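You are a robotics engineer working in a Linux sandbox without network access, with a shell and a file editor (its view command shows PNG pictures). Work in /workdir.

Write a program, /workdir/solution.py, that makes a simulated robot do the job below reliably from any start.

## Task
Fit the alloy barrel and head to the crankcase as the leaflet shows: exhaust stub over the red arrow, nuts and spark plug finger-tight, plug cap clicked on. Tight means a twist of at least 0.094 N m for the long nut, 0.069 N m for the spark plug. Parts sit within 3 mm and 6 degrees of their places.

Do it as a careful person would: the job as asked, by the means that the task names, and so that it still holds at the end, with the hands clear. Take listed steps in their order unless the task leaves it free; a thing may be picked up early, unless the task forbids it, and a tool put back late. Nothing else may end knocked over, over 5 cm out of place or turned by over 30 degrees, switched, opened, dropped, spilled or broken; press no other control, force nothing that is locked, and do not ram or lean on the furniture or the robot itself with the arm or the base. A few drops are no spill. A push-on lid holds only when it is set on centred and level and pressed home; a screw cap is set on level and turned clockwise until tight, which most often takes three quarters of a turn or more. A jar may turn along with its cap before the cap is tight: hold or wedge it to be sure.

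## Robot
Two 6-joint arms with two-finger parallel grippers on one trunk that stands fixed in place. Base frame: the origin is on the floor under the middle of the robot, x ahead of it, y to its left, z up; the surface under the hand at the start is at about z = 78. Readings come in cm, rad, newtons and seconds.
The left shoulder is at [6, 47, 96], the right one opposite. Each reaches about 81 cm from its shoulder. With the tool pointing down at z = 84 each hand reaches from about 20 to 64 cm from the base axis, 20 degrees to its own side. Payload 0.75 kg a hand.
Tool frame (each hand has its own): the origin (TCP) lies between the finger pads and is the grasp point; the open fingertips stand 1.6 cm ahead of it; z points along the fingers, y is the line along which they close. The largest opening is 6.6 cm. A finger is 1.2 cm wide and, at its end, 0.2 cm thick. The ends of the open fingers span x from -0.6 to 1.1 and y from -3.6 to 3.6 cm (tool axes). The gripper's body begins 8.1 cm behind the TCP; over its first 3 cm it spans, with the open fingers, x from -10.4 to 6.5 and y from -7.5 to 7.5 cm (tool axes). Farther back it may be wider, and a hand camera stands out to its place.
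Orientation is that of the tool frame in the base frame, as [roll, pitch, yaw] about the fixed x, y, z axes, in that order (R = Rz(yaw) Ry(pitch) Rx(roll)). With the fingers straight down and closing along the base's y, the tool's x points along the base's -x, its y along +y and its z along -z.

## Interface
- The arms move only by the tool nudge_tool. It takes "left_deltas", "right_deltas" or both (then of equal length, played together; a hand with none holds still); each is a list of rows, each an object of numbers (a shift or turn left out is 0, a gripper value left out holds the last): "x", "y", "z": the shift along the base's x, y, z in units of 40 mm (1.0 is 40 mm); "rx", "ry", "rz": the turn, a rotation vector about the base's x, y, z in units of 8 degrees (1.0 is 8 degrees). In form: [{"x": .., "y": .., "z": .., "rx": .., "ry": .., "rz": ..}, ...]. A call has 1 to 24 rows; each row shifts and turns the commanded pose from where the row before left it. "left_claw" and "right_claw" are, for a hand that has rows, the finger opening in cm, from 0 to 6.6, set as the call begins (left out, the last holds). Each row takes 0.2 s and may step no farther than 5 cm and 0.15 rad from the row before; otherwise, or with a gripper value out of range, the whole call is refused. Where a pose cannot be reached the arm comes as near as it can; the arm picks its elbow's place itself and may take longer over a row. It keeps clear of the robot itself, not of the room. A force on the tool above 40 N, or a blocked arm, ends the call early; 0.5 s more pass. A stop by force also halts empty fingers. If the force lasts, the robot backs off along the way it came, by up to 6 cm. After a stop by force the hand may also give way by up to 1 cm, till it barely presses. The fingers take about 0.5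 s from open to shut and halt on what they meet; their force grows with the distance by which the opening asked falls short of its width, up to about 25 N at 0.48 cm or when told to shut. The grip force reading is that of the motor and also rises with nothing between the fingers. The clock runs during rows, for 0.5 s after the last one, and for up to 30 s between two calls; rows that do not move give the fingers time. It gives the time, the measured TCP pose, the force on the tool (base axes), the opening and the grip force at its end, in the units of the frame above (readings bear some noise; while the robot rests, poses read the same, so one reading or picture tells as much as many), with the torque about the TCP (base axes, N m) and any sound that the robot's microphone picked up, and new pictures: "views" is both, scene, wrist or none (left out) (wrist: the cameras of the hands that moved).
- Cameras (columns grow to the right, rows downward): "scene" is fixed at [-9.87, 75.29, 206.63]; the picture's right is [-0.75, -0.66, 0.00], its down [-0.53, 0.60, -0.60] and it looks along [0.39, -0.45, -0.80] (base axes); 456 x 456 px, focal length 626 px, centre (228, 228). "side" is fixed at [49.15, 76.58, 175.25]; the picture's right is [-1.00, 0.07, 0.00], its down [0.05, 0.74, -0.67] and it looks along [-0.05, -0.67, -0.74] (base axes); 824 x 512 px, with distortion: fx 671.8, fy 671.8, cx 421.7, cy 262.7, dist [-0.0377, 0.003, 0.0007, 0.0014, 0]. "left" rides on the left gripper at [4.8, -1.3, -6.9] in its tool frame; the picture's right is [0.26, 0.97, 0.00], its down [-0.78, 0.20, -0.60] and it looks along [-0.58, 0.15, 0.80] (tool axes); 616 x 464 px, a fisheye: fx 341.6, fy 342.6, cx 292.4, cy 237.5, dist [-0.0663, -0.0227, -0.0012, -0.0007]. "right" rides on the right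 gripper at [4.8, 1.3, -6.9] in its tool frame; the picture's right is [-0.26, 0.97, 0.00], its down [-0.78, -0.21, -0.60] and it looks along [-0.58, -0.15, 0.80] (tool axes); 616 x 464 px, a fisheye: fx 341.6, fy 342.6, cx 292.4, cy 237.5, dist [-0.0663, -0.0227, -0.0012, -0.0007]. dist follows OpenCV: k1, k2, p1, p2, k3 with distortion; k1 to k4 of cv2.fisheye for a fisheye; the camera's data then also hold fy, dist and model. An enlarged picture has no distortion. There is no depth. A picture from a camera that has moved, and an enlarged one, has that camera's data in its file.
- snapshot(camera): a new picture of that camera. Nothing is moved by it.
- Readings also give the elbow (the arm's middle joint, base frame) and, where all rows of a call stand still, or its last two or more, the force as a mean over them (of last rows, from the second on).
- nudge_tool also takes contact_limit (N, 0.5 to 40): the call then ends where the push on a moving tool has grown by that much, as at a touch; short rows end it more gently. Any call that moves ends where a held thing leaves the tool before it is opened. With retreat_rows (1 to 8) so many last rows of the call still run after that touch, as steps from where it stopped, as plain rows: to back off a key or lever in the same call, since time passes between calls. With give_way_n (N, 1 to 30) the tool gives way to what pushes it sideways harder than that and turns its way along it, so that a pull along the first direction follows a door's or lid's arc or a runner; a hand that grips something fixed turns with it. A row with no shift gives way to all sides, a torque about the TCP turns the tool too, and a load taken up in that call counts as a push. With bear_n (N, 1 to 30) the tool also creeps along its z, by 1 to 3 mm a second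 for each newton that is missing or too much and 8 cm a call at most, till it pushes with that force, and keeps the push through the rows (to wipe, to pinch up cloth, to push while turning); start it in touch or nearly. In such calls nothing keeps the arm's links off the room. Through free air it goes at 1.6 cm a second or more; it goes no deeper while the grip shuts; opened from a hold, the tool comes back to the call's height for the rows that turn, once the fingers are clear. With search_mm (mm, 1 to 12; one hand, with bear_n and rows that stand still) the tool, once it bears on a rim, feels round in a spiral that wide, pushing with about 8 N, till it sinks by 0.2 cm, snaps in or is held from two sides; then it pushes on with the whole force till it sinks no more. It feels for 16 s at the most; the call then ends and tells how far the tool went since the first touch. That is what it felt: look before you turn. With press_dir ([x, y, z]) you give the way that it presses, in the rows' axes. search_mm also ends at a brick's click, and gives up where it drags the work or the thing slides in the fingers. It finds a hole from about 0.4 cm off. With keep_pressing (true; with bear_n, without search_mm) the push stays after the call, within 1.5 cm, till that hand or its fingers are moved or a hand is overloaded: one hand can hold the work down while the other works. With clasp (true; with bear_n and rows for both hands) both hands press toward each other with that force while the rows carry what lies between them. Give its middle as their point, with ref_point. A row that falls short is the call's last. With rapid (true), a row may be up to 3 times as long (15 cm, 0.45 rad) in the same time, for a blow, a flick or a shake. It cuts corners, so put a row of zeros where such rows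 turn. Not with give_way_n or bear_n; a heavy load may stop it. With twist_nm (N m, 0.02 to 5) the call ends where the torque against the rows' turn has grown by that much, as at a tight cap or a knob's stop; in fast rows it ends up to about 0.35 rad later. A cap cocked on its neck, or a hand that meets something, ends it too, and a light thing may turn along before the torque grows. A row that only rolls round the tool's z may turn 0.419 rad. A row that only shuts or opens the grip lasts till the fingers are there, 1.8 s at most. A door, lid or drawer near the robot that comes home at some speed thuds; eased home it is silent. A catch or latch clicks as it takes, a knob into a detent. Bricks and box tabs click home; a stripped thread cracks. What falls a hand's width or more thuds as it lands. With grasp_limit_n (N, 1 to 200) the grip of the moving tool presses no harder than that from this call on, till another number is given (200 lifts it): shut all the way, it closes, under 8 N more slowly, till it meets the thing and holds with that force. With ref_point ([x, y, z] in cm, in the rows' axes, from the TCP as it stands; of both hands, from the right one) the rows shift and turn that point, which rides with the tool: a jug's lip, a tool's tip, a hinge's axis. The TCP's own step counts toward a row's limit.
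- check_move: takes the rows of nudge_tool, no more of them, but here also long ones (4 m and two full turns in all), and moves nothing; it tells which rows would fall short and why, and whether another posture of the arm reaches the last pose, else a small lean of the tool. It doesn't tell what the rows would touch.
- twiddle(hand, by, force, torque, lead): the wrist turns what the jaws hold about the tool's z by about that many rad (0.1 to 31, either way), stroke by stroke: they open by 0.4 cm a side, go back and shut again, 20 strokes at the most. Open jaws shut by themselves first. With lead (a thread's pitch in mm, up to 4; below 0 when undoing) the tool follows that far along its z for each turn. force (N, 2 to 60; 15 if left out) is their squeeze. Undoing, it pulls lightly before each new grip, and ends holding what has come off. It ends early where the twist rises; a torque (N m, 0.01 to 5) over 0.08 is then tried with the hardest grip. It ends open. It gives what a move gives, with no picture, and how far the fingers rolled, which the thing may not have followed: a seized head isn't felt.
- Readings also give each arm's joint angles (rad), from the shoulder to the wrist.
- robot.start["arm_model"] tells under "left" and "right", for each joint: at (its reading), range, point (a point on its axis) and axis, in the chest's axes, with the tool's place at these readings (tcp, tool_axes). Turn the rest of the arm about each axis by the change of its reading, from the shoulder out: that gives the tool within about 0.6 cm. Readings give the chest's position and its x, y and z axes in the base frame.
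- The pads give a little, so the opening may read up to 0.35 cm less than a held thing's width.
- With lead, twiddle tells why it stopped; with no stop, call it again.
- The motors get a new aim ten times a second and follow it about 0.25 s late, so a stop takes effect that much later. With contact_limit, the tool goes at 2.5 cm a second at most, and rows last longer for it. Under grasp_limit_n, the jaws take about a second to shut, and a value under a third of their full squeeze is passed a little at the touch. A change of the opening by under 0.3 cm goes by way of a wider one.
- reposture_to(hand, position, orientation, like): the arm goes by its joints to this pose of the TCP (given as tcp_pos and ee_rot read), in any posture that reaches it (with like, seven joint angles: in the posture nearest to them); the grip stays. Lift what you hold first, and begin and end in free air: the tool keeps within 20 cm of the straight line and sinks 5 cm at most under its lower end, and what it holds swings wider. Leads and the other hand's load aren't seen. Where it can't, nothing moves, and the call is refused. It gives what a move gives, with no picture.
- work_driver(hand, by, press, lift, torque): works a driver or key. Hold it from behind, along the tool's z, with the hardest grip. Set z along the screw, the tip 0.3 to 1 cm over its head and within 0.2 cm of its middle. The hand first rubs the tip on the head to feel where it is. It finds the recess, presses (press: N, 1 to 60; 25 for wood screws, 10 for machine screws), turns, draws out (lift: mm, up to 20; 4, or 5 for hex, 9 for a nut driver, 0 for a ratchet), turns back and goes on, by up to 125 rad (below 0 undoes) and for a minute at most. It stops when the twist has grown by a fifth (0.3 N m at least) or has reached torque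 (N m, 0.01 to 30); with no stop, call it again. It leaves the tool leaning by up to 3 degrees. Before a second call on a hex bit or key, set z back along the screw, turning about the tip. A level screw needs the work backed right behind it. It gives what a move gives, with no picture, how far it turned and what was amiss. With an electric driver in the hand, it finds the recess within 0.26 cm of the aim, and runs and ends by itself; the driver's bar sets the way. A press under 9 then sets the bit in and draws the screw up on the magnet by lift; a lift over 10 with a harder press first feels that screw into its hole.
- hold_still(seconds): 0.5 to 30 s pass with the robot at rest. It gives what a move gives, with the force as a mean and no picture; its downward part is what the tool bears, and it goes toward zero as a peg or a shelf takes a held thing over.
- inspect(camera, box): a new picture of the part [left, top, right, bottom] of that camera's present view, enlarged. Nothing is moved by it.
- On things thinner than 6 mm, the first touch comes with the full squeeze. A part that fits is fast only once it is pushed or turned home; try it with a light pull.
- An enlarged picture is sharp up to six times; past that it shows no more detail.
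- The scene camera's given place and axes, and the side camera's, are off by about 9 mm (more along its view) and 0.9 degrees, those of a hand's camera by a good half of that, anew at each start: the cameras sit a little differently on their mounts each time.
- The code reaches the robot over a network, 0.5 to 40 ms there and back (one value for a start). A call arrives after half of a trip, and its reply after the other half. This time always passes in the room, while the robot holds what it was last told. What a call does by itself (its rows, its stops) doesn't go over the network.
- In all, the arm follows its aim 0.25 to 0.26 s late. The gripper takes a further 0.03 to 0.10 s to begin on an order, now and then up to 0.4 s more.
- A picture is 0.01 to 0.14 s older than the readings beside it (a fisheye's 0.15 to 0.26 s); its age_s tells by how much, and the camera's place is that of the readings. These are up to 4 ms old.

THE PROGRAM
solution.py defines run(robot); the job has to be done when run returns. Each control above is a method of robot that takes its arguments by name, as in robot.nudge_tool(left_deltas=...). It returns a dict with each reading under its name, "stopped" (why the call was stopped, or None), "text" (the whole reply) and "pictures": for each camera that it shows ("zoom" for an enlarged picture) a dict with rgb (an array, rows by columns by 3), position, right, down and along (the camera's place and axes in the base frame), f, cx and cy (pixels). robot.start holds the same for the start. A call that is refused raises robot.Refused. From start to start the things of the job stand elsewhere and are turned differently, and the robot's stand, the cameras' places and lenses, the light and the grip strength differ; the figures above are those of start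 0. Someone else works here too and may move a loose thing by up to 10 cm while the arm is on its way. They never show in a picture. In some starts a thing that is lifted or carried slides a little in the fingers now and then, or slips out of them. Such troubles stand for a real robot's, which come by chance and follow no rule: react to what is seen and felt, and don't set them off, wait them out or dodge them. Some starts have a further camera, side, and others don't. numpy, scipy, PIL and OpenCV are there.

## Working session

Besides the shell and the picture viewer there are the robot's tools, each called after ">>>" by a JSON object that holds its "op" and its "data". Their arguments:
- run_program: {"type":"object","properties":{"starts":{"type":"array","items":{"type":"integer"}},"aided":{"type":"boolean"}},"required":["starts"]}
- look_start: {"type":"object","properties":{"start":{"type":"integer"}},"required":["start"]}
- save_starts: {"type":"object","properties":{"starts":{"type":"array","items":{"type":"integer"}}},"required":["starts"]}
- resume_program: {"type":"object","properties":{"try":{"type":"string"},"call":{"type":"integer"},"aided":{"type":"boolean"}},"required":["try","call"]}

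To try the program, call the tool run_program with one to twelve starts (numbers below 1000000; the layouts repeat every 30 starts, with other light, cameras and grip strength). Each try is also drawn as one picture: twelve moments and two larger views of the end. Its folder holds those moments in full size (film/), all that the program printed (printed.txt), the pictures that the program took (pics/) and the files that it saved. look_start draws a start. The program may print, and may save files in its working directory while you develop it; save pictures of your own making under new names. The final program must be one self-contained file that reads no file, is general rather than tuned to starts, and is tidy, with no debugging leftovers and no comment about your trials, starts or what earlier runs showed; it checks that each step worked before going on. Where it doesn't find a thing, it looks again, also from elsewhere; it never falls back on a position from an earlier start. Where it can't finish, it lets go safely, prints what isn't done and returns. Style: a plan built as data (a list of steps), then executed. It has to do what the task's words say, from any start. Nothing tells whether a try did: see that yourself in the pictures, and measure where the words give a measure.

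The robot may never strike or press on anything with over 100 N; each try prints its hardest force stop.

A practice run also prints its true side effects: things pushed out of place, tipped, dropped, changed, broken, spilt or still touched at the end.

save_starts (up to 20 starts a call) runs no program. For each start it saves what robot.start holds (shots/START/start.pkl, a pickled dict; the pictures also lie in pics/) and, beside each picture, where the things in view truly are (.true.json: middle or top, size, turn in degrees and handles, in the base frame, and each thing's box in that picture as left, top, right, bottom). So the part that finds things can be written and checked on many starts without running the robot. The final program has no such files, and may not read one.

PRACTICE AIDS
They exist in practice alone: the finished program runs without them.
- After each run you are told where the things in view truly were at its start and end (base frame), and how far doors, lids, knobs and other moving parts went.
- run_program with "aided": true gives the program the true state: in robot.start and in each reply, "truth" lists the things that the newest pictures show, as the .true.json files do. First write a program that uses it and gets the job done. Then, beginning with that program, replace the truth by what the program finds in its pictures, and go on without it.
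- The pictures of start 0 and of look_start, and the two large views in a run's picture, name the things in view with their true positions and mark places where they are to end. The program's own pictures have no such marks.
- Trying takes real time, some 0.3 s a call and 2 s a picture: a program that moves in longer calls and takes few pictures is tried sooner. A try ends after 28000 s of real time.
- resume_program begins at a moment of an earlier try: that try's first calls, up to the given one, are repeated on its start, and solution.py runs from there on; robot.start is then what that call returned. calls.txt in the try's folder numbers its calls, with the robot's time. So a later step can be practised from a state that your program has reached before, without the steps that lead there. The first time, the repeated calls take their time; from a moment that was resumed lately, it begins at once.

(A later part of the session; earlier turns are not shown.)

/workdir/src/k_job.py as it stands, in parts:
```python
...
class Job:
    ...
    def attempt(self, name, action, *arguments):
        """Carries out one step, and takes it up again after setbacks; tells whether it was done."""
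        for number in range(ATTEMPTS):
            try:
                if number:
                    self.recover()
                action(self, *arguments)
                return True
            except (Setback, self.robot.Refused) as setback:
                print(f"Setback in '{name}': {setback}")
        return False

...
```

View /workdir/runs/045_start447/film.png

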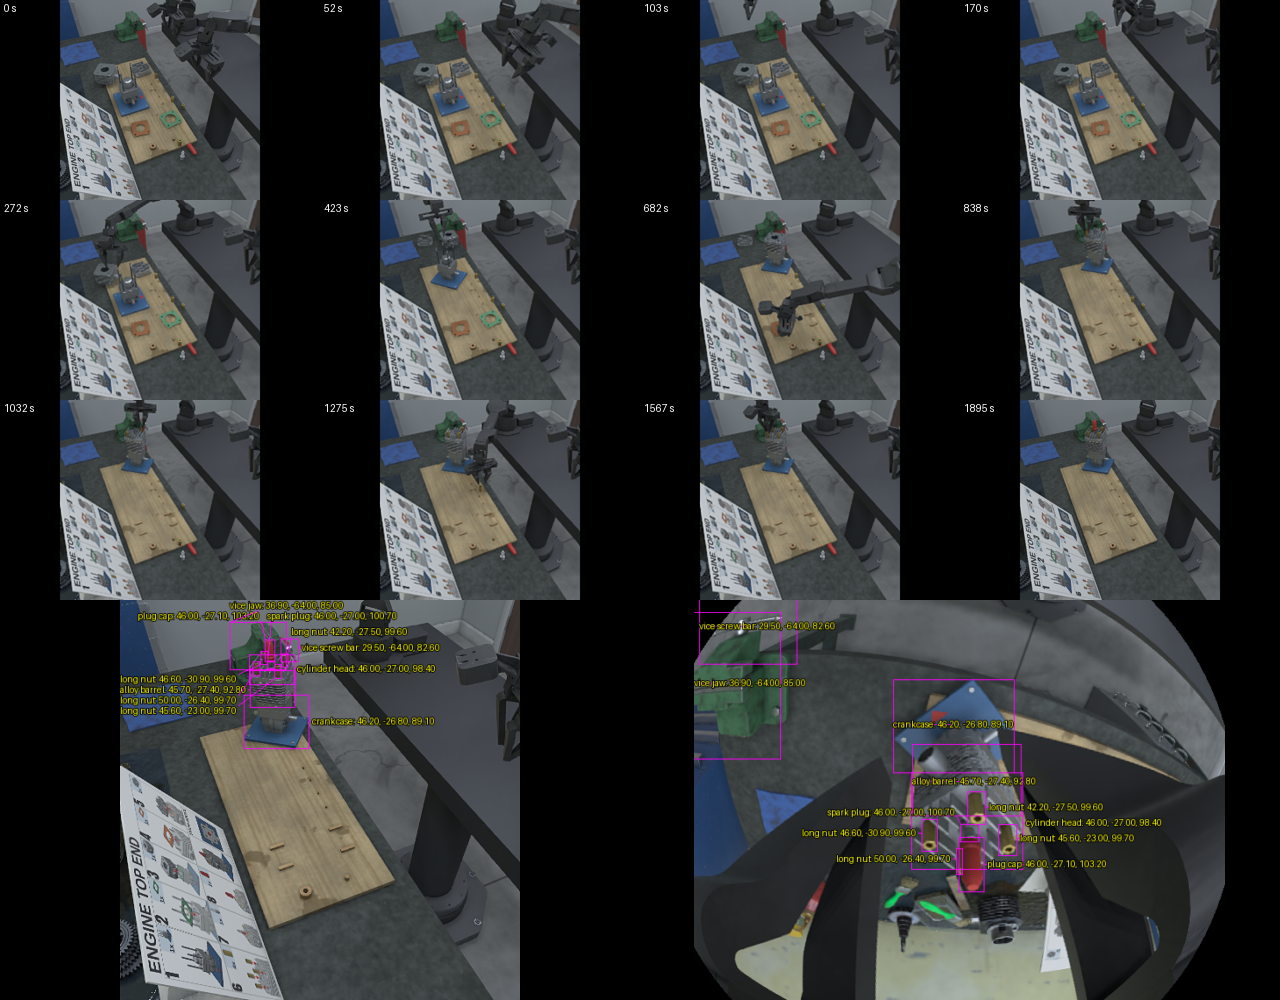

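```bash
cd /workdir && for s in 422 428 429 431 449; do echo "== $s"; grep -B3 -A0 '!!' runs/045_start$s/log.txt | grep -v "^--\|nudge_tool" | sed -E 's/(copper head|base) gasket/\1/; s/ +/ /g; s/\[ /[/g; s/ \]/]/g; s/ z\[[0-9., ]*\]//; s/Setback in//' | cut -c1-150; done; grep -h BOARD runs/045_*/log.txt | sed -E 's/^\[[0-9 s]+\] +BOARD//' | paste - - | cut -c1-120; grep -h "anchor\|REFUSED\|crack" runs/045_*/log.txt | head -8 | cut -c1-150;  grep -h "stub" runs/045_*/log.txt | awk '{print $4}' | sort | uniq -c
```

```text
== 422
[252 361s] RELEASE crankcase [52.62 -28.45 88.83] y113.3 t0.3 w 0.0 F [-1.6 0.4 -1.6]
[256 366s] refit r crankcase m0.90 n469 d [-0.6 3.92 0.2] [-0. -0.2 10.3] [52.76 -24.93 89.04] y111.3 t0.2 | true [52.4, -24.7, 89.2] y112.0 t0 
[256 366s] !!  'draw the crankcase within reach': the right arm was stopped in row 1 (right hand): the held thing left the tool; the commanded pose is
== 428
[621 818s] settle True 1 [-0.01 -0.03 -0.] [-0.2 -0.1 0.1]
[623 824s] roll -2.62>2.61 lag 7 Mz -0.01/0.01 w 1.22 tip 21.16
[627 827s] refit r long nut m0.95 n121 d [-0.47 0.35 -0.06] [0.3 -0.7 -3.9] [43.6 -15.57 99.72] y10.1 t0.9 | true [43.5, -15.7, 99.8] y-140.0 t0 
[627 827s] !!  'run a long nut down': the long nut is not on its seat
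[643 848s] sink left 0.03 moved [0.05 -0.03 -1.56] [-0. -0. 0.] F [8.3 8. 2.2]
[643 848s] settle True 0 [0.01 0.04 0.03] [-0.2 0.2 -0.3]
[645 851s] !!  'run a long nut down': the right arm was stopped in row 6 (right hand): the held thing left the tool; the commanded pose is now the mea
== 429
[178 260s] settle True 8 [-0.08 0.05 0.36] [0.4 -0.4 -0.]
[185 268s] sink left 0.25 moved [0.35 -0.05 -3.01] [0.6 -0.8 -0.9] F [-4.7 -2. 2.1]
[187 271s] !!  'draw the crankcase within reach': the right arm was stopped in row 7 (right hand): the held thing left the tool; the commanded pose is
[221 313s] settle True 3 [0.04 -0.05 0.04] [-0. 0.2 -0.4]
[225 317s] grip r cylinder head m0.90 n334 d [0.01 -0.09 0.05] [0.2 0.1 -0.1] [38.41 -23.62 85.37] y102.3 t0.7 | true [38.7, -22.8, 85.5] y103.0 t1 w5
[226 320s] !!  'draw the crankcase within reach': the right arm was stopped in row 9 (right hand): the held thing left the tool; the commanded pose is
[240 339s] PICK right cylinder head [41.24 -31.57 80.13] y116.3 t8.1 lean 8 use 2 cost 0.0
[244 350s] refit r cylinder head m0.14 n74 BAD d [-0.51 -0.32 0.36] [2.6 0.8 1.8] [40.73 -31.88 80.49] y118.2 t10.8 | true [43.9, -37.8, 79.5] y115.0 
[244 350s] examine r cylinder head m0.32 n144 False [44.4 -34.09 81.35] y89.7 t22.9 | true [43.9, -37.8, 79.5] y115.0 t0
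[244 350s] !!  'draw the crankcase within reach': the cylinder head is not where it was
[1290 1712s] PICK right spark plug [65.5 -19.24 80.35] y-121.7 t52.6 lean 26 use 1 cost 0.7
[1295 1720s] refit r spark plug m-0.27 n1 BAD d [-0.72 0.22 -0.01] [0.1 -0.3 25.8] [64.78 -19.03 80.34] y-95.9 t52.7 | true [48.8, 37.3, 81.2] y-117.0
[1295 1720s] examine r spark plug m-0.25 n1 False [64.12 -20.56 80.08] y-138.9 t107.9 | true [48.8, 37.3, 81.2] y-117.0 t0
[1295 1720s] !!  'screw the spark plug in': the spark plug is not where it was
== 431
[173 248s] sink left -0.04 moved [-0.05 0. -2.22] [0. -0. -0.1] F [-2.3 -0.4 1.3]
[173 248s] settle True 0 [0. -0.01 -0.04] [-0. -0.5 -0.1]
[175 252s] !!  'draw the crankcase within reach': the right arm was stopped in row 8 (right hand): the held thing left the tool; the commanded pose is
[196 278s] sink left 0.01 moved [-0.04 -0. -2.21] [0.1 -0.1 0.] F [0.1 -0.1 2.8]
[196 278s] settle True 0 [-0.03 0.03 0.01] [-0. 0.3 0.1]
[198 282s] !!  'draw the crankcase within reach': the right arm was stopped in row 8 (right hand): the held thing left the tool; the commanded pose is
== 449
[424 578s] sink left -0.08 moved [0.01 0.03 -1.48] [-0. -0. -0.] F [0.6 -0.5 3.7]
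[428 582s] grip l copper head m0.96 n135 d [0.01 0.03 -0.12] [-0.3 0.4 0.1] [50.3 11.68 83.37] y82.3 t1.2 | true [49.9, 11.1, 83.4] y-98.0 t1 w2.35
[429 584s] !!  'fit the head gasket': the left arm was stopped in row 9 (left hand): the held thing left the tool; the commanded pose is now the measu
[498 667s] refit r copper head m0.48 n70 BAD d [-0.28 0.07 1.34] [-0.3 0.3 -0.1] [44.28 -22.5 98.33] y-40.3 t0.5 | true [43.9, -23.1, 97.0] y-131.0 t0
[501 669s] refit r copper head m0.42 n83 BAD d [-0.84 -0.27 2.31] [-0.3 0.1 -0.] [43.73 -22.84 99.31] y-40.1 t0.4 | true [43.9, -23.1, 97.0] y-131.0 t
[504 672s] refit r copper head m0.41 n84 BAD d [-1.29 0.35 2.01] [-0.2 -0.1 -0.] [43.27 -22.22 99.] y-40.1 t0.2 | true [43.9, -23.1, 97.0] y-131.0 t0 
[504 672s] !!  'fit the head gasket': the copper head is not on its seat
 [ 53.93 -11.52] -0.6 []	 [ 53.88 -11.57] -0.7 []
 [44.44 -6.08] -0.1 []	 [44.4  -6.09] -0.3 []
 [49.1   4.47] 0.7 ([49.0, 4.0, 79.3], 0.0)	 [49.02  4.32] 0.6 ([49.0, 3.9, 79.3], 0.0)
 [47.79  2.55] -0.0 ([47.6, 2.7, 79.3], 0.0)	 [47.68  2.53] -0.2 ([47.4, 2.7, 79.3], 0.0)
 [49.14  4.  ] -0.1 ([49.0, 4.0, 79.3], 0.0)	 [49.09  3.92] -0.2 []
 [49.03  3.08] -0.8 []	 [48.99  2.89] -0.9 ([48.9, 3.9, 79.3], 0.0)
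 [43.46 -7.81] -0.3 []	 [43.43 -7.86] -0.3 []
 [49.38  1.39] -0.1 []	 [49.27  1.34] -0.1 ([48.6, 1.3, 79.3], 0.0)
 [49.17  3.04] 1.1 []	 [48.97  2.81] 0.8 []
 [54.61 -1.54] -0.6 []	 [54.52 -1.72] -0.8 []
 [ 48.44 -16.19] -0.5 ([49.0, -16.0, 79.3], 0.0)	 [ 48.45 -16.23] -0.4 ([49.0, -16.0, 79.3], 0.0)
 [44.6  -5.54] 0.6 []	 [44.58 -5.61] 0.5 []
      1 -90
     12 0
```

```bash
cd /workdir && ls && wc -l src/*
```

```text
exp
fix.py
keep
pics
resume.txt
runs
shots
solution.py
src
start0
tools
   225 src/a_geom.py
   333 src/b_arm.py
   163 src/c_fit.py
   149 src/d_shapes.py
   112 src/e_kinds.py
    74 src/f_calibrate.py
   234 src/g_scene.py
   184 src/h_recognise.py
   346 src/i_sight.py
   412 src/j_hands.py
   301 src/k_job.py
  2533 total
```

```bash
cd /workdir && cat src/k_job.py
```

```text
# ---------------------------------------------------------------- fitting the parts

# A part's place: the kind of thing that it goes on and its pose there; how far above that the two
# first meet, and at what height in the part; how far above it the fingers let go.
Seat = collections.namedtuple("Seat", "kind base pose entry mouth release")

# A way to turn a part: the fingertips' height over its seat and its width there, the twist (N m) that
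# ends it, the angle of a stroke, and the most strokes that it is given.
Twirl = collections.namedtuple("Twirl", "height width twist stroke strokes")

ATTEMPTS = 10           # at each step


class Job:
    """The steps of the job; each one can be taken up again from where it has got to."""

    def __init__(self, robot):
        self.robot = robot
        self.right, self.left = Arm(robot, "right"), Arm(robot, "left")
        self.scene = Scene([self.right, self.left])
        self.sight = Sight(self.scene)
        self.hands = Hands(self.scene, self.sight)
        self.site = None        # where the crankcase has been drawn to

    def calibrate(self):
        for arm in self.scene.arms:
            arm.anchor()
            arm.follow([np.r_[arm.q[0], self.scene.home(arm)[1:5], arm.q[5]]])
        self.sight.calibrate()

    def survey(self):
        """Finds the parts; a small one that is hidden now is looked for again when its turn comes."""
        self.sight.search(self.scene.parts, rounds=1)
        self.sight.find([part for part in self.scene.parts if part.kind.radius > 2])
        self.scene.surveyed = True
        self.sight.search(self.scene.parts, rounds=2)

    def draw_near(self):
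        self.hands.draw_near()
        self.right.jaws(FULL_OPENING)
        self.sight.calibration.marks.clear()
        self.sight.find_board()
        self.sight.find_arrow(self.right)
        for _ in range(5):
            self.sight.sight_mark(self.right, self.scene.engine)
        self.site = self.scene.engine.pose

    def recover(self):
        """After a setback: notes what is lost, frees the hands, and sees whether the engine has moved."""
        scene, engine = self.scene, self.scene.engine
        for arm in scene.arms:
            arm.stay(3)
            thing = None if arm.held and self.hands.has_lost(arm) else arm.held
            if thing is engine or thing and thing.seat and self.gap(thing.seat, arm.tool() @ arm.grip) is not None:
                self.hands.release(arm)
                thing.rest_on(thing.seat and self.base_of(thing.seat))
            elif thing is None and arm.shut:
                arm.jaws(arm.opening + 1.0)
            scene.back_off(arm)
        if scene.surveyed and engine.pose is not None:
            if self.right.held and self.right.held.kind.weight:
                self.hands.put_down(self.right)
            self.sight.follow_engine(self.right)
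            if self.site is not None and not scene.mounted() and (
                    engine.pose is None or apart(self.site, engine.pose)[0] > 1):
                self.draw_near()

    def stand_back(self):
        """Puts down what the hands hold, and takes them away from the work."""
        self.hands.free_hands()
        for arm in self.scene.arms:
            self.scene.back_off(arm)
            self.scene.park(arm)

    def attempt(self, name, action, *arguments):
        """Carries out one step, and takes it up again after setbacks; tells whether it was done."""
        for number in range(ATTEMPTS):
            try:
                if number:
                    self.recover()
                action(self, *arguments)
                return True
            except (Setback, self.robot.Refused) as setback:
                print(f"Setback in '{name}': {setback}")
        return False

    def base_of(self, seat):
        return next(thing for thing in [self.scene.engine] + self.scene.parts if thing.kind is seat.base)

    def part_for(self, seat):
        """The part meant for a seat; of several alike, the nearest that is still free."""
        parts = [thing for thing in self.scene.parts if thing.kind is seat.kind]
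        if not any(thing.seat is seat for thing in parts):
            min((thing for thing in parts if thing.seat is None), key=lambda thing: np.inf if thing.pose is None
                else norm(thing.middle() - self.right.shoulder)).seat = seat
        return next(thing for thing in parts if thing.seat is seat)

    def way_in(self, seat, grip, pinch):
        """Of the turns at which a part fits its seat, the one that suits a grip best; None if none does."""
        scene, ways = self.scene, []
        rise = seat.entry - seat.release + CLEAR - (1.2 if self.right.held else 0.6)
        place = self.base_of(seat).pose @ seat.pose
        for yaw in np.arange(0, 6.2, seat.kind.period if seat.kind.radius > 2 else np.pi / 6):
            tool = place @ flat(0, 0, seat.release + 0.2, yaw) @ inv(grip)
            q = scene.reach(self.right, tool, rise, pinch.width + 0.6, scene.standing(self.part_for(seat)))
            if q is not None and pinch.use == TO_MOUNT:
                ways.append((strain(q), yaw))
        return turn(EZ * min(ways)[1]) if ways else None

    def gap(self, seat, pose=None):
        """How far above its seat a part is, if it is started on it; else None."""
        pose = self.part_for(seat).pose if pose is None else pose
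        if pose is None or self.base_of(seat).pose is None:
            return None
        local = inv(self.base_of(seat).pose @ seat.pose) @ pose
        twist = wrap(yaw_of(local), seat.kind.period) if seat.kind.radius > 2 else 0
        on = norm(local[:2, 3]) < 0.45 and tilt_of(local) < 12 * DEG and abs(twist) < 6 * DEG
        return local[2, 3] if on and -0.6 < local[2, 3] < seat.entry - 0.25 else None

    def look_at_seat(self, seat):
        """Looks for a part on or over its seat, from other sides if need be."""
        arm, part, base = self.right, self.part_for(seat), self.base_of(seat)
        place = base.pose @ seat.pose
        yaws = (0, 20, 40) if seat.kind.period == 60 * DEG else (0,)
        poses = [place @ flat(0, 0, z, yaw * DEG)
                 for z in np.linspace(0, seat.entry, int(seat.entry / 1.2) + 2) for yaw in yaws]
        for attempt in range(3):
            if attempt:
                self.sight.face(arm, apply(place, seat.kind.skin), 20, 30, part)
            _, fit = self.sight.refit(arm, part, poses, doubt(place, 0.3, 4, 10, 0.6), 0.5)
            if fit:
                part.pose, gap = fit.pose, self.gap(seat, fit.pose)
                if gap is not None and (gap < 0.3 or seat.kind.radius < 2):
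                    part.pose = place @ flat(0, 0, max(gap, 0), yaw_of(inv(place) @ fit.pose))
                return part.rest_on(base)
        part.lose()

    def locate(self, base):
        """Measures anew where the engine is, unless the head in the hand hides it, and then the thing
        on it that the next part goes on."""
        engine = self.scene.engine
        _, fit = self.sight.refit(self.right, engine, [engine.pose], doubt(engine.pose, 0.2, 0.3), 0.5)
        if fit:
            engine.pose = fit.pose
        elif not (self.right.held and self.right.held.kind is HEAD):
            raise Setback("the engine is not where it was")
        if self.scene.mounted():
            prior = doubt(base.pose, 0.1, 0.1, height=0.01, about=2 * base.kind.middle)
            nuts = [part for part in self.scene.mounted() if part.kind is NUT and part.carrier is base]
            _, fit = self.sight.refit(self.right, base, [base.pose], prior, 0.15, riders=nuts)
            if fit and apart(fit.pose, base.pose)[0] < 0.3:
                base.pose = fit.pose

    def insert(self, seat):
        """Lines the part in the right hand up with its seat, and lowers it till it is on."""
        arm, base = self.right, self.base_of(seat)
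        way = self.way_in(seat, arm.grip, arm.pinch)

        def aim(lift):
            return base.pose @ seat.pose @ shift(0, 0, lift) @ way @ inv(arm.grip)

        rise = CLEAR - (arm.solve(aim(seat.entry + CLEAR)) is None)
        self.scene.go(arm, arm.solve(aim(seat.entry + rise), 0.05))
        for aside in np.r_[np.zeros((2, 2)), ring(0.13, 4)]:
            way[:2, 3] = aside
            arm.sounds.clear()
            self.hands.check_grip(arm)
            self.locate(base)
            arm.poise(aim(seat.entry + 0.4), 0.05, apply(arm.grip, EZ * seat.mouth), 16)
            if arm.sink(aim(max(seat.entry - 1.0, seat.release))[2, 3]) < min(0.5, seat.entry - seat.release - 0.2):
                return self.work_down(aim(seat.release))
            arm.straight(aim(seat.entry + 1.5))
        self.hands.put_down(arm)
        raise Setback(f"the {seat.kind.name} does not go on")

    def work_down(self, goal):
        """Lowers the right hand to a pose, and tries a little to each side where its load catches."""
        for aside in ring(0.18, 5)[[0, 2, 4, 1, 3]]:
            left = self.right.sink(goal[2, 3], 12.0)
            if left < 0.5:
                return
            self.right.settle(shift(*aside, left + 0.5) @ goal, 0.08, self.right.grip[:3, 3], 5)
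        self.right.sink(goal[2, 3], 12.0)

    def sits(self, seat, within):
        gap = self.gap(seat)
        return gap is not None and gap < within

    def start_on(self, seat, within):
        """Gets a part onto its seat, where the fingers still hold it, unless it is this near to it already."""
        part = self.part_for(seat)
        if part.pose is None and part.last is not None and norm((part.last - self.scene.engine.middle())[:2]) < 12:
            self.look_at_seat(seat)
        if self.right.held is part or not self.sits(seat, within):
            self.hands.fetch(part, lambda grip, pinch: self.way_in(seat, grip, pinch) is not None)
            self.insert(seat)

    def confirm(self, seat, within=0.3):
        """Lets go of a part, and makes sure that it sits on its seat."""
        if self.right.held:
            self.hands.release(self.right)
        self.look_at_seat(seat)
        if not self.sits(seat, within):
            raise Setback(f"the {seat.kind.name} is not on its seat")

    def slide_on(self, seat):
        """Puts a part on the studs. A gasket that hangs on them is taken down by the next part."""
        within = seat.entry if seat.kind in GASKETS else 0.3
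        self.start_on(seat, within)
        self.confirm(seat, within)

    def click_on(self, seat):
        arm = self.right
        self.start_on(seat, 0.3 if arm.heard("snap") else -1)
        for push in (12.0, 17.0, 22.0):
            if not arm.heard("snap"):
                arm.sink(arm.tool()[2, 3] - 1.0, push)
        self.confirm(seat)
        if not arm.heard("snap"):
            raise Setback(f"the {seat.kind.name} has not clicked")

    def wind(self, seat, twirl):
        """Turns a part clockwise, stroke by stroke, till it twice resists with a twist; tells whether it did."""
        arm, opening, stops = self.right, twirl.width + 1.0, 0
        rise = seat.kind.height - twirl.height + CLEAR

        def grasp(lift, tool):
            place = self.base_of(seat).pose @ seat.pose @ shift(0, 0, twirl.height + lift)
            return frame(place[:3, 3], -place[:3, 2], tool[:3, 0]) @ inv(SPINDLE)

        if arm.held:
            self.hands.let_go(arm, opening)
            self.part_for(seat).rest_on(self.base_of(seat))
            arm.straight(grasp(0, arm.tool()))
        else:
            arm.jaws(opening)
            self.scene.go(arm, arm.solve(grasp(rise, arm.leaning(self.scene.engine.middle(), 0, -FLAT)), 0.05))
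            self.locate(self.base_of(seat))
            arm.poise(grasp(rise - CLEAR + 1, arm.tool()), 0.15, PAD)
            arm.sink(grasp(0, arm.tool())[2, 3])
        for _ in range(twirl.strokes):
            for lift in (0.1, 0.9, 1.7):
                arm.settle(grasp(lift, arm.tool()), 0.25, PAD, 4)
                if not arm.roll(-twirl.stroke / 2 - arm.q[5], 0.36, 0.25):
                    break
            arm.settle(grasp(0, arm.tool()), 0.1, PAD, 4)
            arm.jaws(0)
            if arm.opening < 0.5:
                raise self.hands.missed(self.part_for(seat), f"the {seat.kind.name} is not on its thread")
            for _ in range(8):
                left = twirl.stroke / 2 - arm.q[5]
                if stops == 2 or left < 0.4:
                    break
                manner = (min(left, 0.69), 0.1) if stops or twirl.stroke < np.pi else (left, 0.34)
                stops = arm.roll(*manner, twirl.twist) * (stops + 1)
            arm.jaws(opening)
            if stops == 2:
                break
        arm.lift(rise, 5.0)
        return stops == 2

    def screw_on(self, seat, twirl):
        self.start_on(seat, seat.entry)
        self.wind(seat, twirl)
        self.confirm(seat)

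    def tighten(self, seat, twirl):
        self.start_on(seat, seat.entry)
        if not self.wind(seat, twirl):
            raise Setback(f"the {seat.kind.name} does not come tight")


FLAT = np.pi / 3
NUT_SEATS = [Seat(NUT, CRANKCASE, shift(*stud, 19.0), 1.1, 0, 0.5) for stud in STUDS[[0, 2, 1, 3]]]
PLUG_SEAT = Seat(PLUG, HEAD, shift(0, 0, 0.6), 1.2, 0, 0.3)
PLAN = [
    ("learn the errors of the arms", Job.calibrate),
    ("find the parts", Job.survey),
    ("draw the crankcase within reach", Job.draw_near),
    ("fit the base gasket", Job.slide_on, Seat(BASE_GASKET, CRANKCASE, shift(0, 0, 10.8), 9.3, 0, 5.8)),
    ("fit the barrel", Job.slide_on, Seat(BARREL, CRANKCASE, shift(0, 0, 9.7), 9.2, 1.2, 0)),
    ("fit the head gasket", Job.slide_on, Seat(HEAD_GASKET, CRANKCASE, shift(0, 0, 17.7), 2.4, 0, 0.8)),
    ("fit the head", Job.slide_on, Seat(HEAD, CRANKCASE, shift(0, 0, 17.8), 2.3, 0, 0)),
    *[("run a long nut down", Job.screw_on, seat, Twirl(2.3, 1.4, 0.1, 5 * FLAT, 7)) for seat in NUT_SEATS],
    *[("tighten a long nut", Job.tighten, seat, Twirl(2.3, 1.4, twist, 2 * FLAT, 5))
      for twist in (0.1, 0.2) for seat in NUT_SEATS],
    ("screw the spark plug in", Job.screw_on, PLUG_SEAT, Twirl(3.5, 1.0, 0.1, 5 * FLAT, 7)),
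    ("tighten the spark plug", Job.tighten, PLUG_SEAT, Twirl(2.2, 1.6, 0.18, 2 * FLAT, 5)),
    ("click the plug cap on", Job.click_on, Seat(CAP, PLUG, shift(0, 0, 3.2), 3.2, 0, 0)),
    ("take the hands clear", Job.stand_back),
]


def run(robot):
    job = Job(robot)
    for number, step in enumerate(PLAN):
        if not job.attempt(*step):
            job.attempt(*PLAN[-1])
            print("Not done:", "; ".join(name for name, *_ in PLAN[number:-1]))
            return
    print("The top end is fitted.")
```

```bash
cd /workdir && cat src/b_arm.py
```

```text
# ---------------------------------------------------------------- the arms

UPPER_ARM, ELBOW_CRANK, FOREARM, HAND_LENGTH = 30.0, 5.955, 30.0, 19.96
LINKS = [(0, 0, 0), (0, 0, 0), (ELBOW_CRANK, 0, UPPER_ARM), (0, 0, FOREARM), (0, 0, 0),
         (0, 0, HAND_LENGTH)]
JOINT_AXES = [2, 1, 1, 2, 1, 2]
LOWEST = np.array([-2.9, -1.4, 0.5, -2.0, 0.25, -2.95])
HIGHEST = np.array([2.9, 1.17, 2.3, 2.0, 2.14, 2.95])
PLAY = np.array([0.001, 0.009, 0.004, 0.001, 0.001, 0.001])     # by which friction holds a joint back
SAG = np.array([0, 0.015, 0.007, 0, 0.003, 0])                  # and by which the arm's weight does
WEIGHTS = np.array([0, 0, 11.5, 11.1, 0, 5.3])     # N, of the arm, as if borne at its joints
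HEAVY, STALL = 13.3, 14.5           # N m under which the shoulder rises only slowly, and not at all
STIFFNESS = 5.0                     # N per cm that the tool is held back, at the least
TRUNK = 20.0                        # what the wrist keeps ahead of
FULL_OPENING = 6.6
TIP = 1.6                           # the fingertips, ahead of the tool's origin
PAD = np.array([0.32, 0, TIP])      # the middle of their ends
SPINDLE = frame(PAD, PAD + HAND_LENGTH * EZ, EX)      # the line to them from the wrist
ROW_KEYS, ROW_UNITS = ("x", "y", "z", "rx", "ry", "rz"), np.repeat([4, 8 * DEG], 3)


class Setback(Exception):
    """Something did not go as planned, and may be tried again."""


def link_poses(q):
    """The poses of the six links, from the shoulder; the last is the tool's."""
    poses, pose = [], np.eye(4)
    for angle, offset, axis in zip(q, LINKS, JOINT_AXES):
        c, s, (x, y, z) = math.cos(angle), math.sin(angle), offset
        pose = pose @ np.array([[c, -s, 0, x], [s, c, 0, y], [0, 0, 1, z], [0, 0, 0, 1]] if axis == 2
                               else [[c, 0, s, x], [0, 1, 0, y], [-s, 0, c, z], [0, 0, 0, 1]])
        poses.append(pose)
    return poses


def joint_rates(q, point=(0, 0, 0)):
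    """How a point of the tool shifts, and the tool turns, with each joint (base axes)."""
    poses = link_poses(q)
    axes = np.array([pose[:3, k] for pose, k in zip(poses, JOINT_AXES)])
    levers = apply(poses[-1], point) - np.array([pose[:3, 3] for pose in poses])
    return np.c_[np.cross(axes, levers), axes].T


def joints_for(pose):
    """The elbow-up joint angles for a tool pose given from the shoulder, or None."""
    x, y, z = pose[:3, 3] - HAND_LENGTH * pose[:3, 2]
    upper, crank = math.hypot(UPPER_ARM, ELBOW_CRANK), math.atan2(ELBOW_CRANK, UPPER_ARM)
    cosine = (x * x + y * y + z * z - upper ** 2 - FOREARM ** 2) / (2 * upper * FOREARM)
    if abs(cosine) >= 1:
        return None
    bend = math.acos(cosine)
    lean = (math.atan2(math.hypot(x, y), z)
            - math.atan2(FOREARM * math.sin(bend), upper + FOREARM * cosine))
    q = [math.atan2(y, x), lean - crank, bend + crank]
    r = link_poses(q)[-1][:3, :3].T @ pose[:3, :3]
    return np.array(q + [math.atan2(r[1, 2], r[0, 2]), math.acos(max(-1, min(r[2, 2], 1))),
                         math.atan2(r[2, 1], -r[2, 0])])


def lens_pixels(picture, local):
    """Where points, given in a hand camera's axes, lie in its fisheye picture."""
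    angle = np.arctan2(norm(local[:, :2], axis=1), local[:, 2])[:, None]
    angle = np.minimum(angle, 1.3)
    bent = angle * (1 + sum(k * angle ** (2 * i + 2) for i, k in enumerate(picture["dist"])))
    return unit(local[:, :2]) * bent * [picture["f"], picture["fy"]] + [picture["cx"], picture["cy"]]


class Arm:
    """One arm: its readings, the errors that they bear, and its plain moves."""

    def __init__(self, robot, side):
        self.robot, self.side = robot, side
        self.outward = 1 if side == "left" else -1
        self.shoulder = np.add(robot.start["chest position"],
                               robot.start["arm_model"][side]["point"][1])
        self.errors = np.zeros(15)        # joint offsets, shift of the stand, pose of the camera
        self.slack = np.zeros(6)          # where each joint's aim lies within its play
        self.drag = 0.0                   # the upward force that is read in a free descent
        self.steady = False               # whether it has come to rest for a picture
        self.shut = False                 # whether the fingers squeeze
        self.held = self.pinch = None     # the thing in the fingers, and how it was taken
        self.grip = None                  # its pose in the tool
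        self.sounds = []                  # what was heard while it moved
        self.take(robot.start)
        self.aim = self.q                 # the commanded joint angles
        self.adrift = True                # whether they are only roughly known
        self.lens = robot.start["pictures"][side]
        self.mount = inv(self.tool()) @ frame(self.lens["position"], self.lens["along"],
                                              self.lens["right"])

    def take(self, reply):
        """Notes the readings of a reply; the tool's place refines the coarse joint angles."""
        def reading(name):
            return np.array(reply[f"{self.side}_{name}"], float)
        q = np.delete(reading("joint angles"), 2) * np.where(np.equal(JOINT_AXES, 2), -self.outward, 1)
        roll, pitch, yaw = reading("ee_rot")
        tool = link_poses(q)[-1]
        miss = np.r_[reading("tcp_pos") - self.shoulder - tool[:3, 3],
                     turn_of(turn(EZ * yaw) @ turn(EY * pitch) @ turn(EX * roll) @ inv(tool))]
        weights = np.array([0.07, 0.07, 0.07, 1, 1, 1])
        rates = joint_rates(q) * weights[:, None]
        self.q = q + np.linalg.solve(rates.T @ rates + np.eye(6), rates.T @ (miss * weights))
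        self.force = reading("mean force" if f"{self.side}_mean force" in reply else "wrist_force")
        self.torque = reading("wrist_torque")
        self.opening = float(reading("gripper_width"))
        self.sounds += [line for line in reply["text"].splitlines() if line.startswith("heard")]
        self.reply = reply

    def heard(self, sound):
        return any(sound in line for line in self.sounds)

    def stand(self):
        return shift(self.shoulder + self.errors[6:9])

    def tool(self, q=None):
        return self.stand() @ link_poses((self.q if q is None else q) + self.errors[:6])[-1]

    def eye(self):
        """The camera's pose in the tool."""
        return pose_of(self.errors[9:]) @ self.mount

    def load(self):
        """Points all over the thing in the fingers, in the tool's frame; None without one."""
        return apply(self.grip, self.held.kind.skin) if self.held else None

    def burden(self, q):
        """The torque that the arm and its load put on the shoulder."""
        poses = link_poses(q)
        moment = WEIGHTS @ [pose[:3, 3] for pose in poses]
        if self.held:
            moment += self.held.kind.weight * apply(poses[-1] @ self.grip, self.held.kind.middle)
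        return moment[:2] @ [math.cos(q[0]), math.sin(q[0])] / 100

    def rates(self, point=(0, 0, 0), q=None):
        return joint_rates((self.q if q is None else q) + self.errors[:6], point)

    def solve(self, pose, leeway=0.0):
        """The joint readings at which the tool truly has this pose, or None."""
        q = joints_for(inv(self.stand()) @ pose)
        if q is None or apply(pose, -HAND_LENGTH * EZ)[0] < TRUNK:
            return None
        q -= self.errors[:6]
        return q if (q > LOWEST - leeway).all() and (q < HIGHEST + leeway).all() else None

    def bearing(self, point):
        return math.atan2(point[1] - self.shoulder[1], point[0] - self.shoulder[0])

    def leaning(self, point, lean=0.0, roll=0.0, sway=0.0):
        """The tool's pose at a point: downward, but leaning away from the shoulder and sideways."""
        return (shift(point) @ turn(EZ * self.bearing(point)) @ turn(EX * sway)
                @ turn(EY * (np.pi - lean)) @ turn(EZ * roll))

    def anchor(self):
        """Commands the present posture outright if the aim is not well known; only for free air."""
        if self.adrift:
            aim = self.q - SAG
            pose = shift(self.shoulder) @ link_poses(aim)[-1]
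            with contextlib.suppress(self.robot.Refused):
                self.take(self.robot.reposture_to(
                    hand=self.side, position=pose[:3, 3].tolist(), like=list(self.reply[f"{self.side}_joint angles"]),
                    orientation=Rotation.from_matrix(pose[:3, :3]).as_euler("xyz").tolist()))
                self.aim, self.slack, self.adrift = aim, np.zeros(6), bool(self.reply["stopped"])

    def command(self, aims, claw=None, **options):
        """Takes the aim through these joint angles, one a row."""
        poses = [link_poses(q)[-1] for q in [self.aim, *aims]]
        steps = [np.r_[(b - a)[:3, 3], turn_of(b @ inv(a))] for a, b in zip(poses, poses[1:])]
        rows = [dict(zip(ROW_KEYS, (step / ROW_UNITS).round(6).tolist())) for step in steps]
        self.steady = False
        if claw is not None:
            options[f"{self.side}_claw"] = float(np.clip(claw, 0, FULL_OPENING))
        for first in range(0, len(rows), 24):
            self.take(self.robot.nudge_tool(**{f"{self.side}_deltas": rows[first:first + 24]}, **options))
            self.aim = aims[:first + 24][-1]
            stop = self.reply["stopped"] or "at the end of its reach" * ("out of reach" in self.reply["text"])
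            if stop:
                self.aim, self.slack, self.adrift = self.q, np.zeros(6), True
                if "torque grew" in stop:
                    return
                raise Setback(f"the {self.side} arm was {stop}")

    def send(self, goals, **options):
        """Moves through these joint angles, one a row, taking up the play of joints that turn back."""
        last, lead, aims = self.q, self.lead() - self.slack, []
        for goal in goals:
            play = PLAY * [1, max(self.burden(goal), 5) / 8.5, 1, 1, 1, 1]
            play = np.where(goal == last, np.inf, play)
            self.slack, last = np.clip(self.slack + 2 * (goal - last), -play, play), goal
            aims.append(goal + lead + self.slack)
        self.command(aims, **options)

    def stay(self, rows=1, **options):
        self.send([self.q] * rows, **options)

    def jaws(self, opening):
        if self.shut or opening == 0 or abs(opening - self.opening) > 0.1:
            self.shut = opening == 0
            self.stay(3, claw=opening)

    def lead(self):
        return self.aim - self.q

    def ease(self, lead):
        """Takes a push off the tool, by going back to the lead that its aim had before."""
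        self.command(np.linspace(self.aim, self.q + lead, 4)[1:])

    def follow(self, path, speed=18.0, **options):
        """Moves along a path of joint angles, at most this fast (cm/s), easing in and out."""
        corners = np.array([self.q] + list(path))
        dense = np.concatenate([np.linspace(a, b, int(np.abs(b - a).max() / 0.05) + 1, endpoint=False)
                                for a, b in zip(corners, corners[1:])] + [corners[-1:]])
        poses = [link_poses(q)[-1] for q in dense]
        steps = np.array([apart(a, b) for a, b in zip(poses, poses[1:])]) / [0.2 * speed, 0.118]
        turns = np.diff(dense, axis=0)
        rises = -turns[:, 1] / [0.014 * max(STALL - self.burden(q), 0.35) for q in dense[:-1]]
        gone = np.r_[0, np.cumsum(np.c_[steps, np.abs(turns) / 0.2, rises].max(axis=1) + 1e-9)]
        for count in itertools.count(1):
            paces = np.minimum(1, 0.5 * np.minimum(np.arange(count) + 1, count - np.arange(count)))
            if paces.sum() >= gone[-1]:
                break
        marks = np.cumsum(paces) / paces.sum() * gone[-1]
        self.send(np.array([np.interp(marks, gone, joint) for joint in dense.T]).T, **options)

    def line(self, start, end, leeway=0.0):
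        """The joint angles along the straight way between two poses, or None."""
        length, angle = apart(start, end)
        parts = np.linspace(0, 1, int(max(length / 1.5, angle / 0.15)) + 2)[1:]
        path = [self.solve(blend(start, end, part), leeway) for part in parts]
        if any(q is None for q in path) or np.abs(np.diff(path, axis=0)).max(initial=0) > 1:
            return None
        return path

    def straight(self, pose, speed=8.0, **options):
        path = self.line(self.tool(), pose, leeway=0.05)
        if path is None:
            raise Setback(f"the {self.side} arm cannot reach far enough")
        self.follow(path, speed, **options)

    def lift(self, by, speed=8.0):
        self.straight(shift(0, 0, by) @ self.tool(), speed)

    def hoist(self, by):
        """Raises the tool; by the elbow alone if the shoulder is heavily laden, and by the shoulder
        alone if the arm is stretched."""
        q = self.solve(shift(0, 0, by) @ self.tool(), 0.05)
        if self.burden(self.q) > HEAVY and self.q[2] > 0.5:
            q = self.q + min(by / FOREARM, self.q[2] - 0.45) * np.array([0, 0, -1, 0, 1, 0])
        self.follow([self.q + by / 50 * np.array([0, -1, 0, 0, 1, 0]) if q is None else q], 5.0)

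    def roll(self, angle, pace, twist):
        """Turns about the upright spindle, by pace (rad) a row; tells whether it met with a twist (N m)."""
        borne, lead = np.sign(angle) * self.torque[2], self.lead()
        if borne > twist + 0.04:
            return True
        spindle = link_poses(self.aim)[-1] @ SPINDLE
        self.command([joints_for(spindle @ turn(EZ * part) @ inv(SPINDLE))
                      for part in np.linspace(0, angle, int(abs(angle) / pace) + 2)[1:]],
                     twist_nm=max(twist - borne, 0.07), rapid=pace > 0.14)
        if not self.reply["stopped"]:
            return False
        self.ease(lead)
        return True

    def poise(self, pose, within, point=(0, 0, 0), tries=12):
        """Comes down to a pose, noting what force the joints' friction feigns, and settles there."""
        self.straight(pose, 5.0)
        self.drag = self.force[2]
        self.settle(pose, within, point, tries)

    def sink(self, height, push=7.0):
        """Goes straight down to a height, or till something holds it up with this force (N), which
        it then takes off again. Tells how far above the height it is left. The force shows in its
        reading, or else in how far the tool falls short."""
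        start, lead = self.tool(), self.lead()
        left, short, pushed = start[2, 3] - height, -0.3, 0.0
        for _ in range(30):
            if left < 0.04:
                break
            step, before = np.clip(max(min(left, 0.6), left / 3), 0.15, 1.2), left
            goal = blend(self.tool(), start, 0.5)
            goal[2, 3] = height + left - step
            self.straight(goal, 3.0)
            left = self.tool()[2, 3] - height
            short += step - (before - left)
            pushed = max(self.force[2] - self.drag, STIFFNESS * short)
            if pushed < 3 and before - left > 0.5 * step:
                lead, short = self.lead(), min(short, 0)
            elif pushed > push * (1 if before - left < 0.5 * step else 1.6):
                break
        if pushed > 3:
            self.ease(lead)
        return left

    def settle(self, pose, within=0.06, point=(0, 0, 0), tries=12):
        """Works against the joints' friction till a point of the tool is this near to its goal.
        The last millimetres sideways are left to the wrist, whose joints stick least."""
        for attempt in range(tries):
            tool = self.tool()
            miss = np.r_[apply(pose, point) - apply(tool, point), turn_of(pose @ inv(tool))]
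            rough = abs(miss[2]) > 0.1 + within + 0.03 * attempt or norm(miss[3:]) > (
                0.008 + 0.06 * within + 0.002 * attempt)
            if not rough and norm(miss[:2]) < within:
                return True
            step, rates = np.zeros(6), self.rates(point)
            if rough or norm(miss[:2]) > 0.3:
                step = np.linalg.solve(rates, miss)
            else:
                step[3:5] = np.linalg.solve(rates[:2, 3:5], miss[:2]) * 0.6
            self.follow([self.q + step * min(1, 0.15 / np.abs(step).max())], speed=8.0)
        return False

    def look(self, points, margin):
        """An enlarged picture, by this hand's camera, of some points and a margin round them;
        None if they are out of view."""
        for _ in range(6):
            if not self.steady:
                before = self.q
                self.stay()
                self.steady = np.abs(self.q - before)[:3].max() < 0.006
        camera = self.tool() @ self.eye()
        local = apply(inv(camera), np.atleast_2d(points))
        pixels, size = lens_pixels(self.lens, local), np.array(self.lens["rgb"].shape[1::-1])
        inside = ((pixels > 0) & (pixels < size)).all(axis=1)
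        if not inside.any():
            return None
        low, high = pixels[inside].min(axis=0), pixels[inside].max(axis=0)
        half = (high - low).max() / 2 + np.arctan(margin / norm(local.mean(axis=0))) * self.lens["f"]
        half = np.clip(half, 35, 190)
        middle = np.clip((low + high) / 2, half, size - half)
        box = np.r_[middle - half, middle + half].round().astype(int).tolist()
        picture = self.robot.inspect(camera=self.side, box=box)["pictures"]["zoom"]
        return View(picture, camera, [(fingers(self.opening), self.tool())])
```

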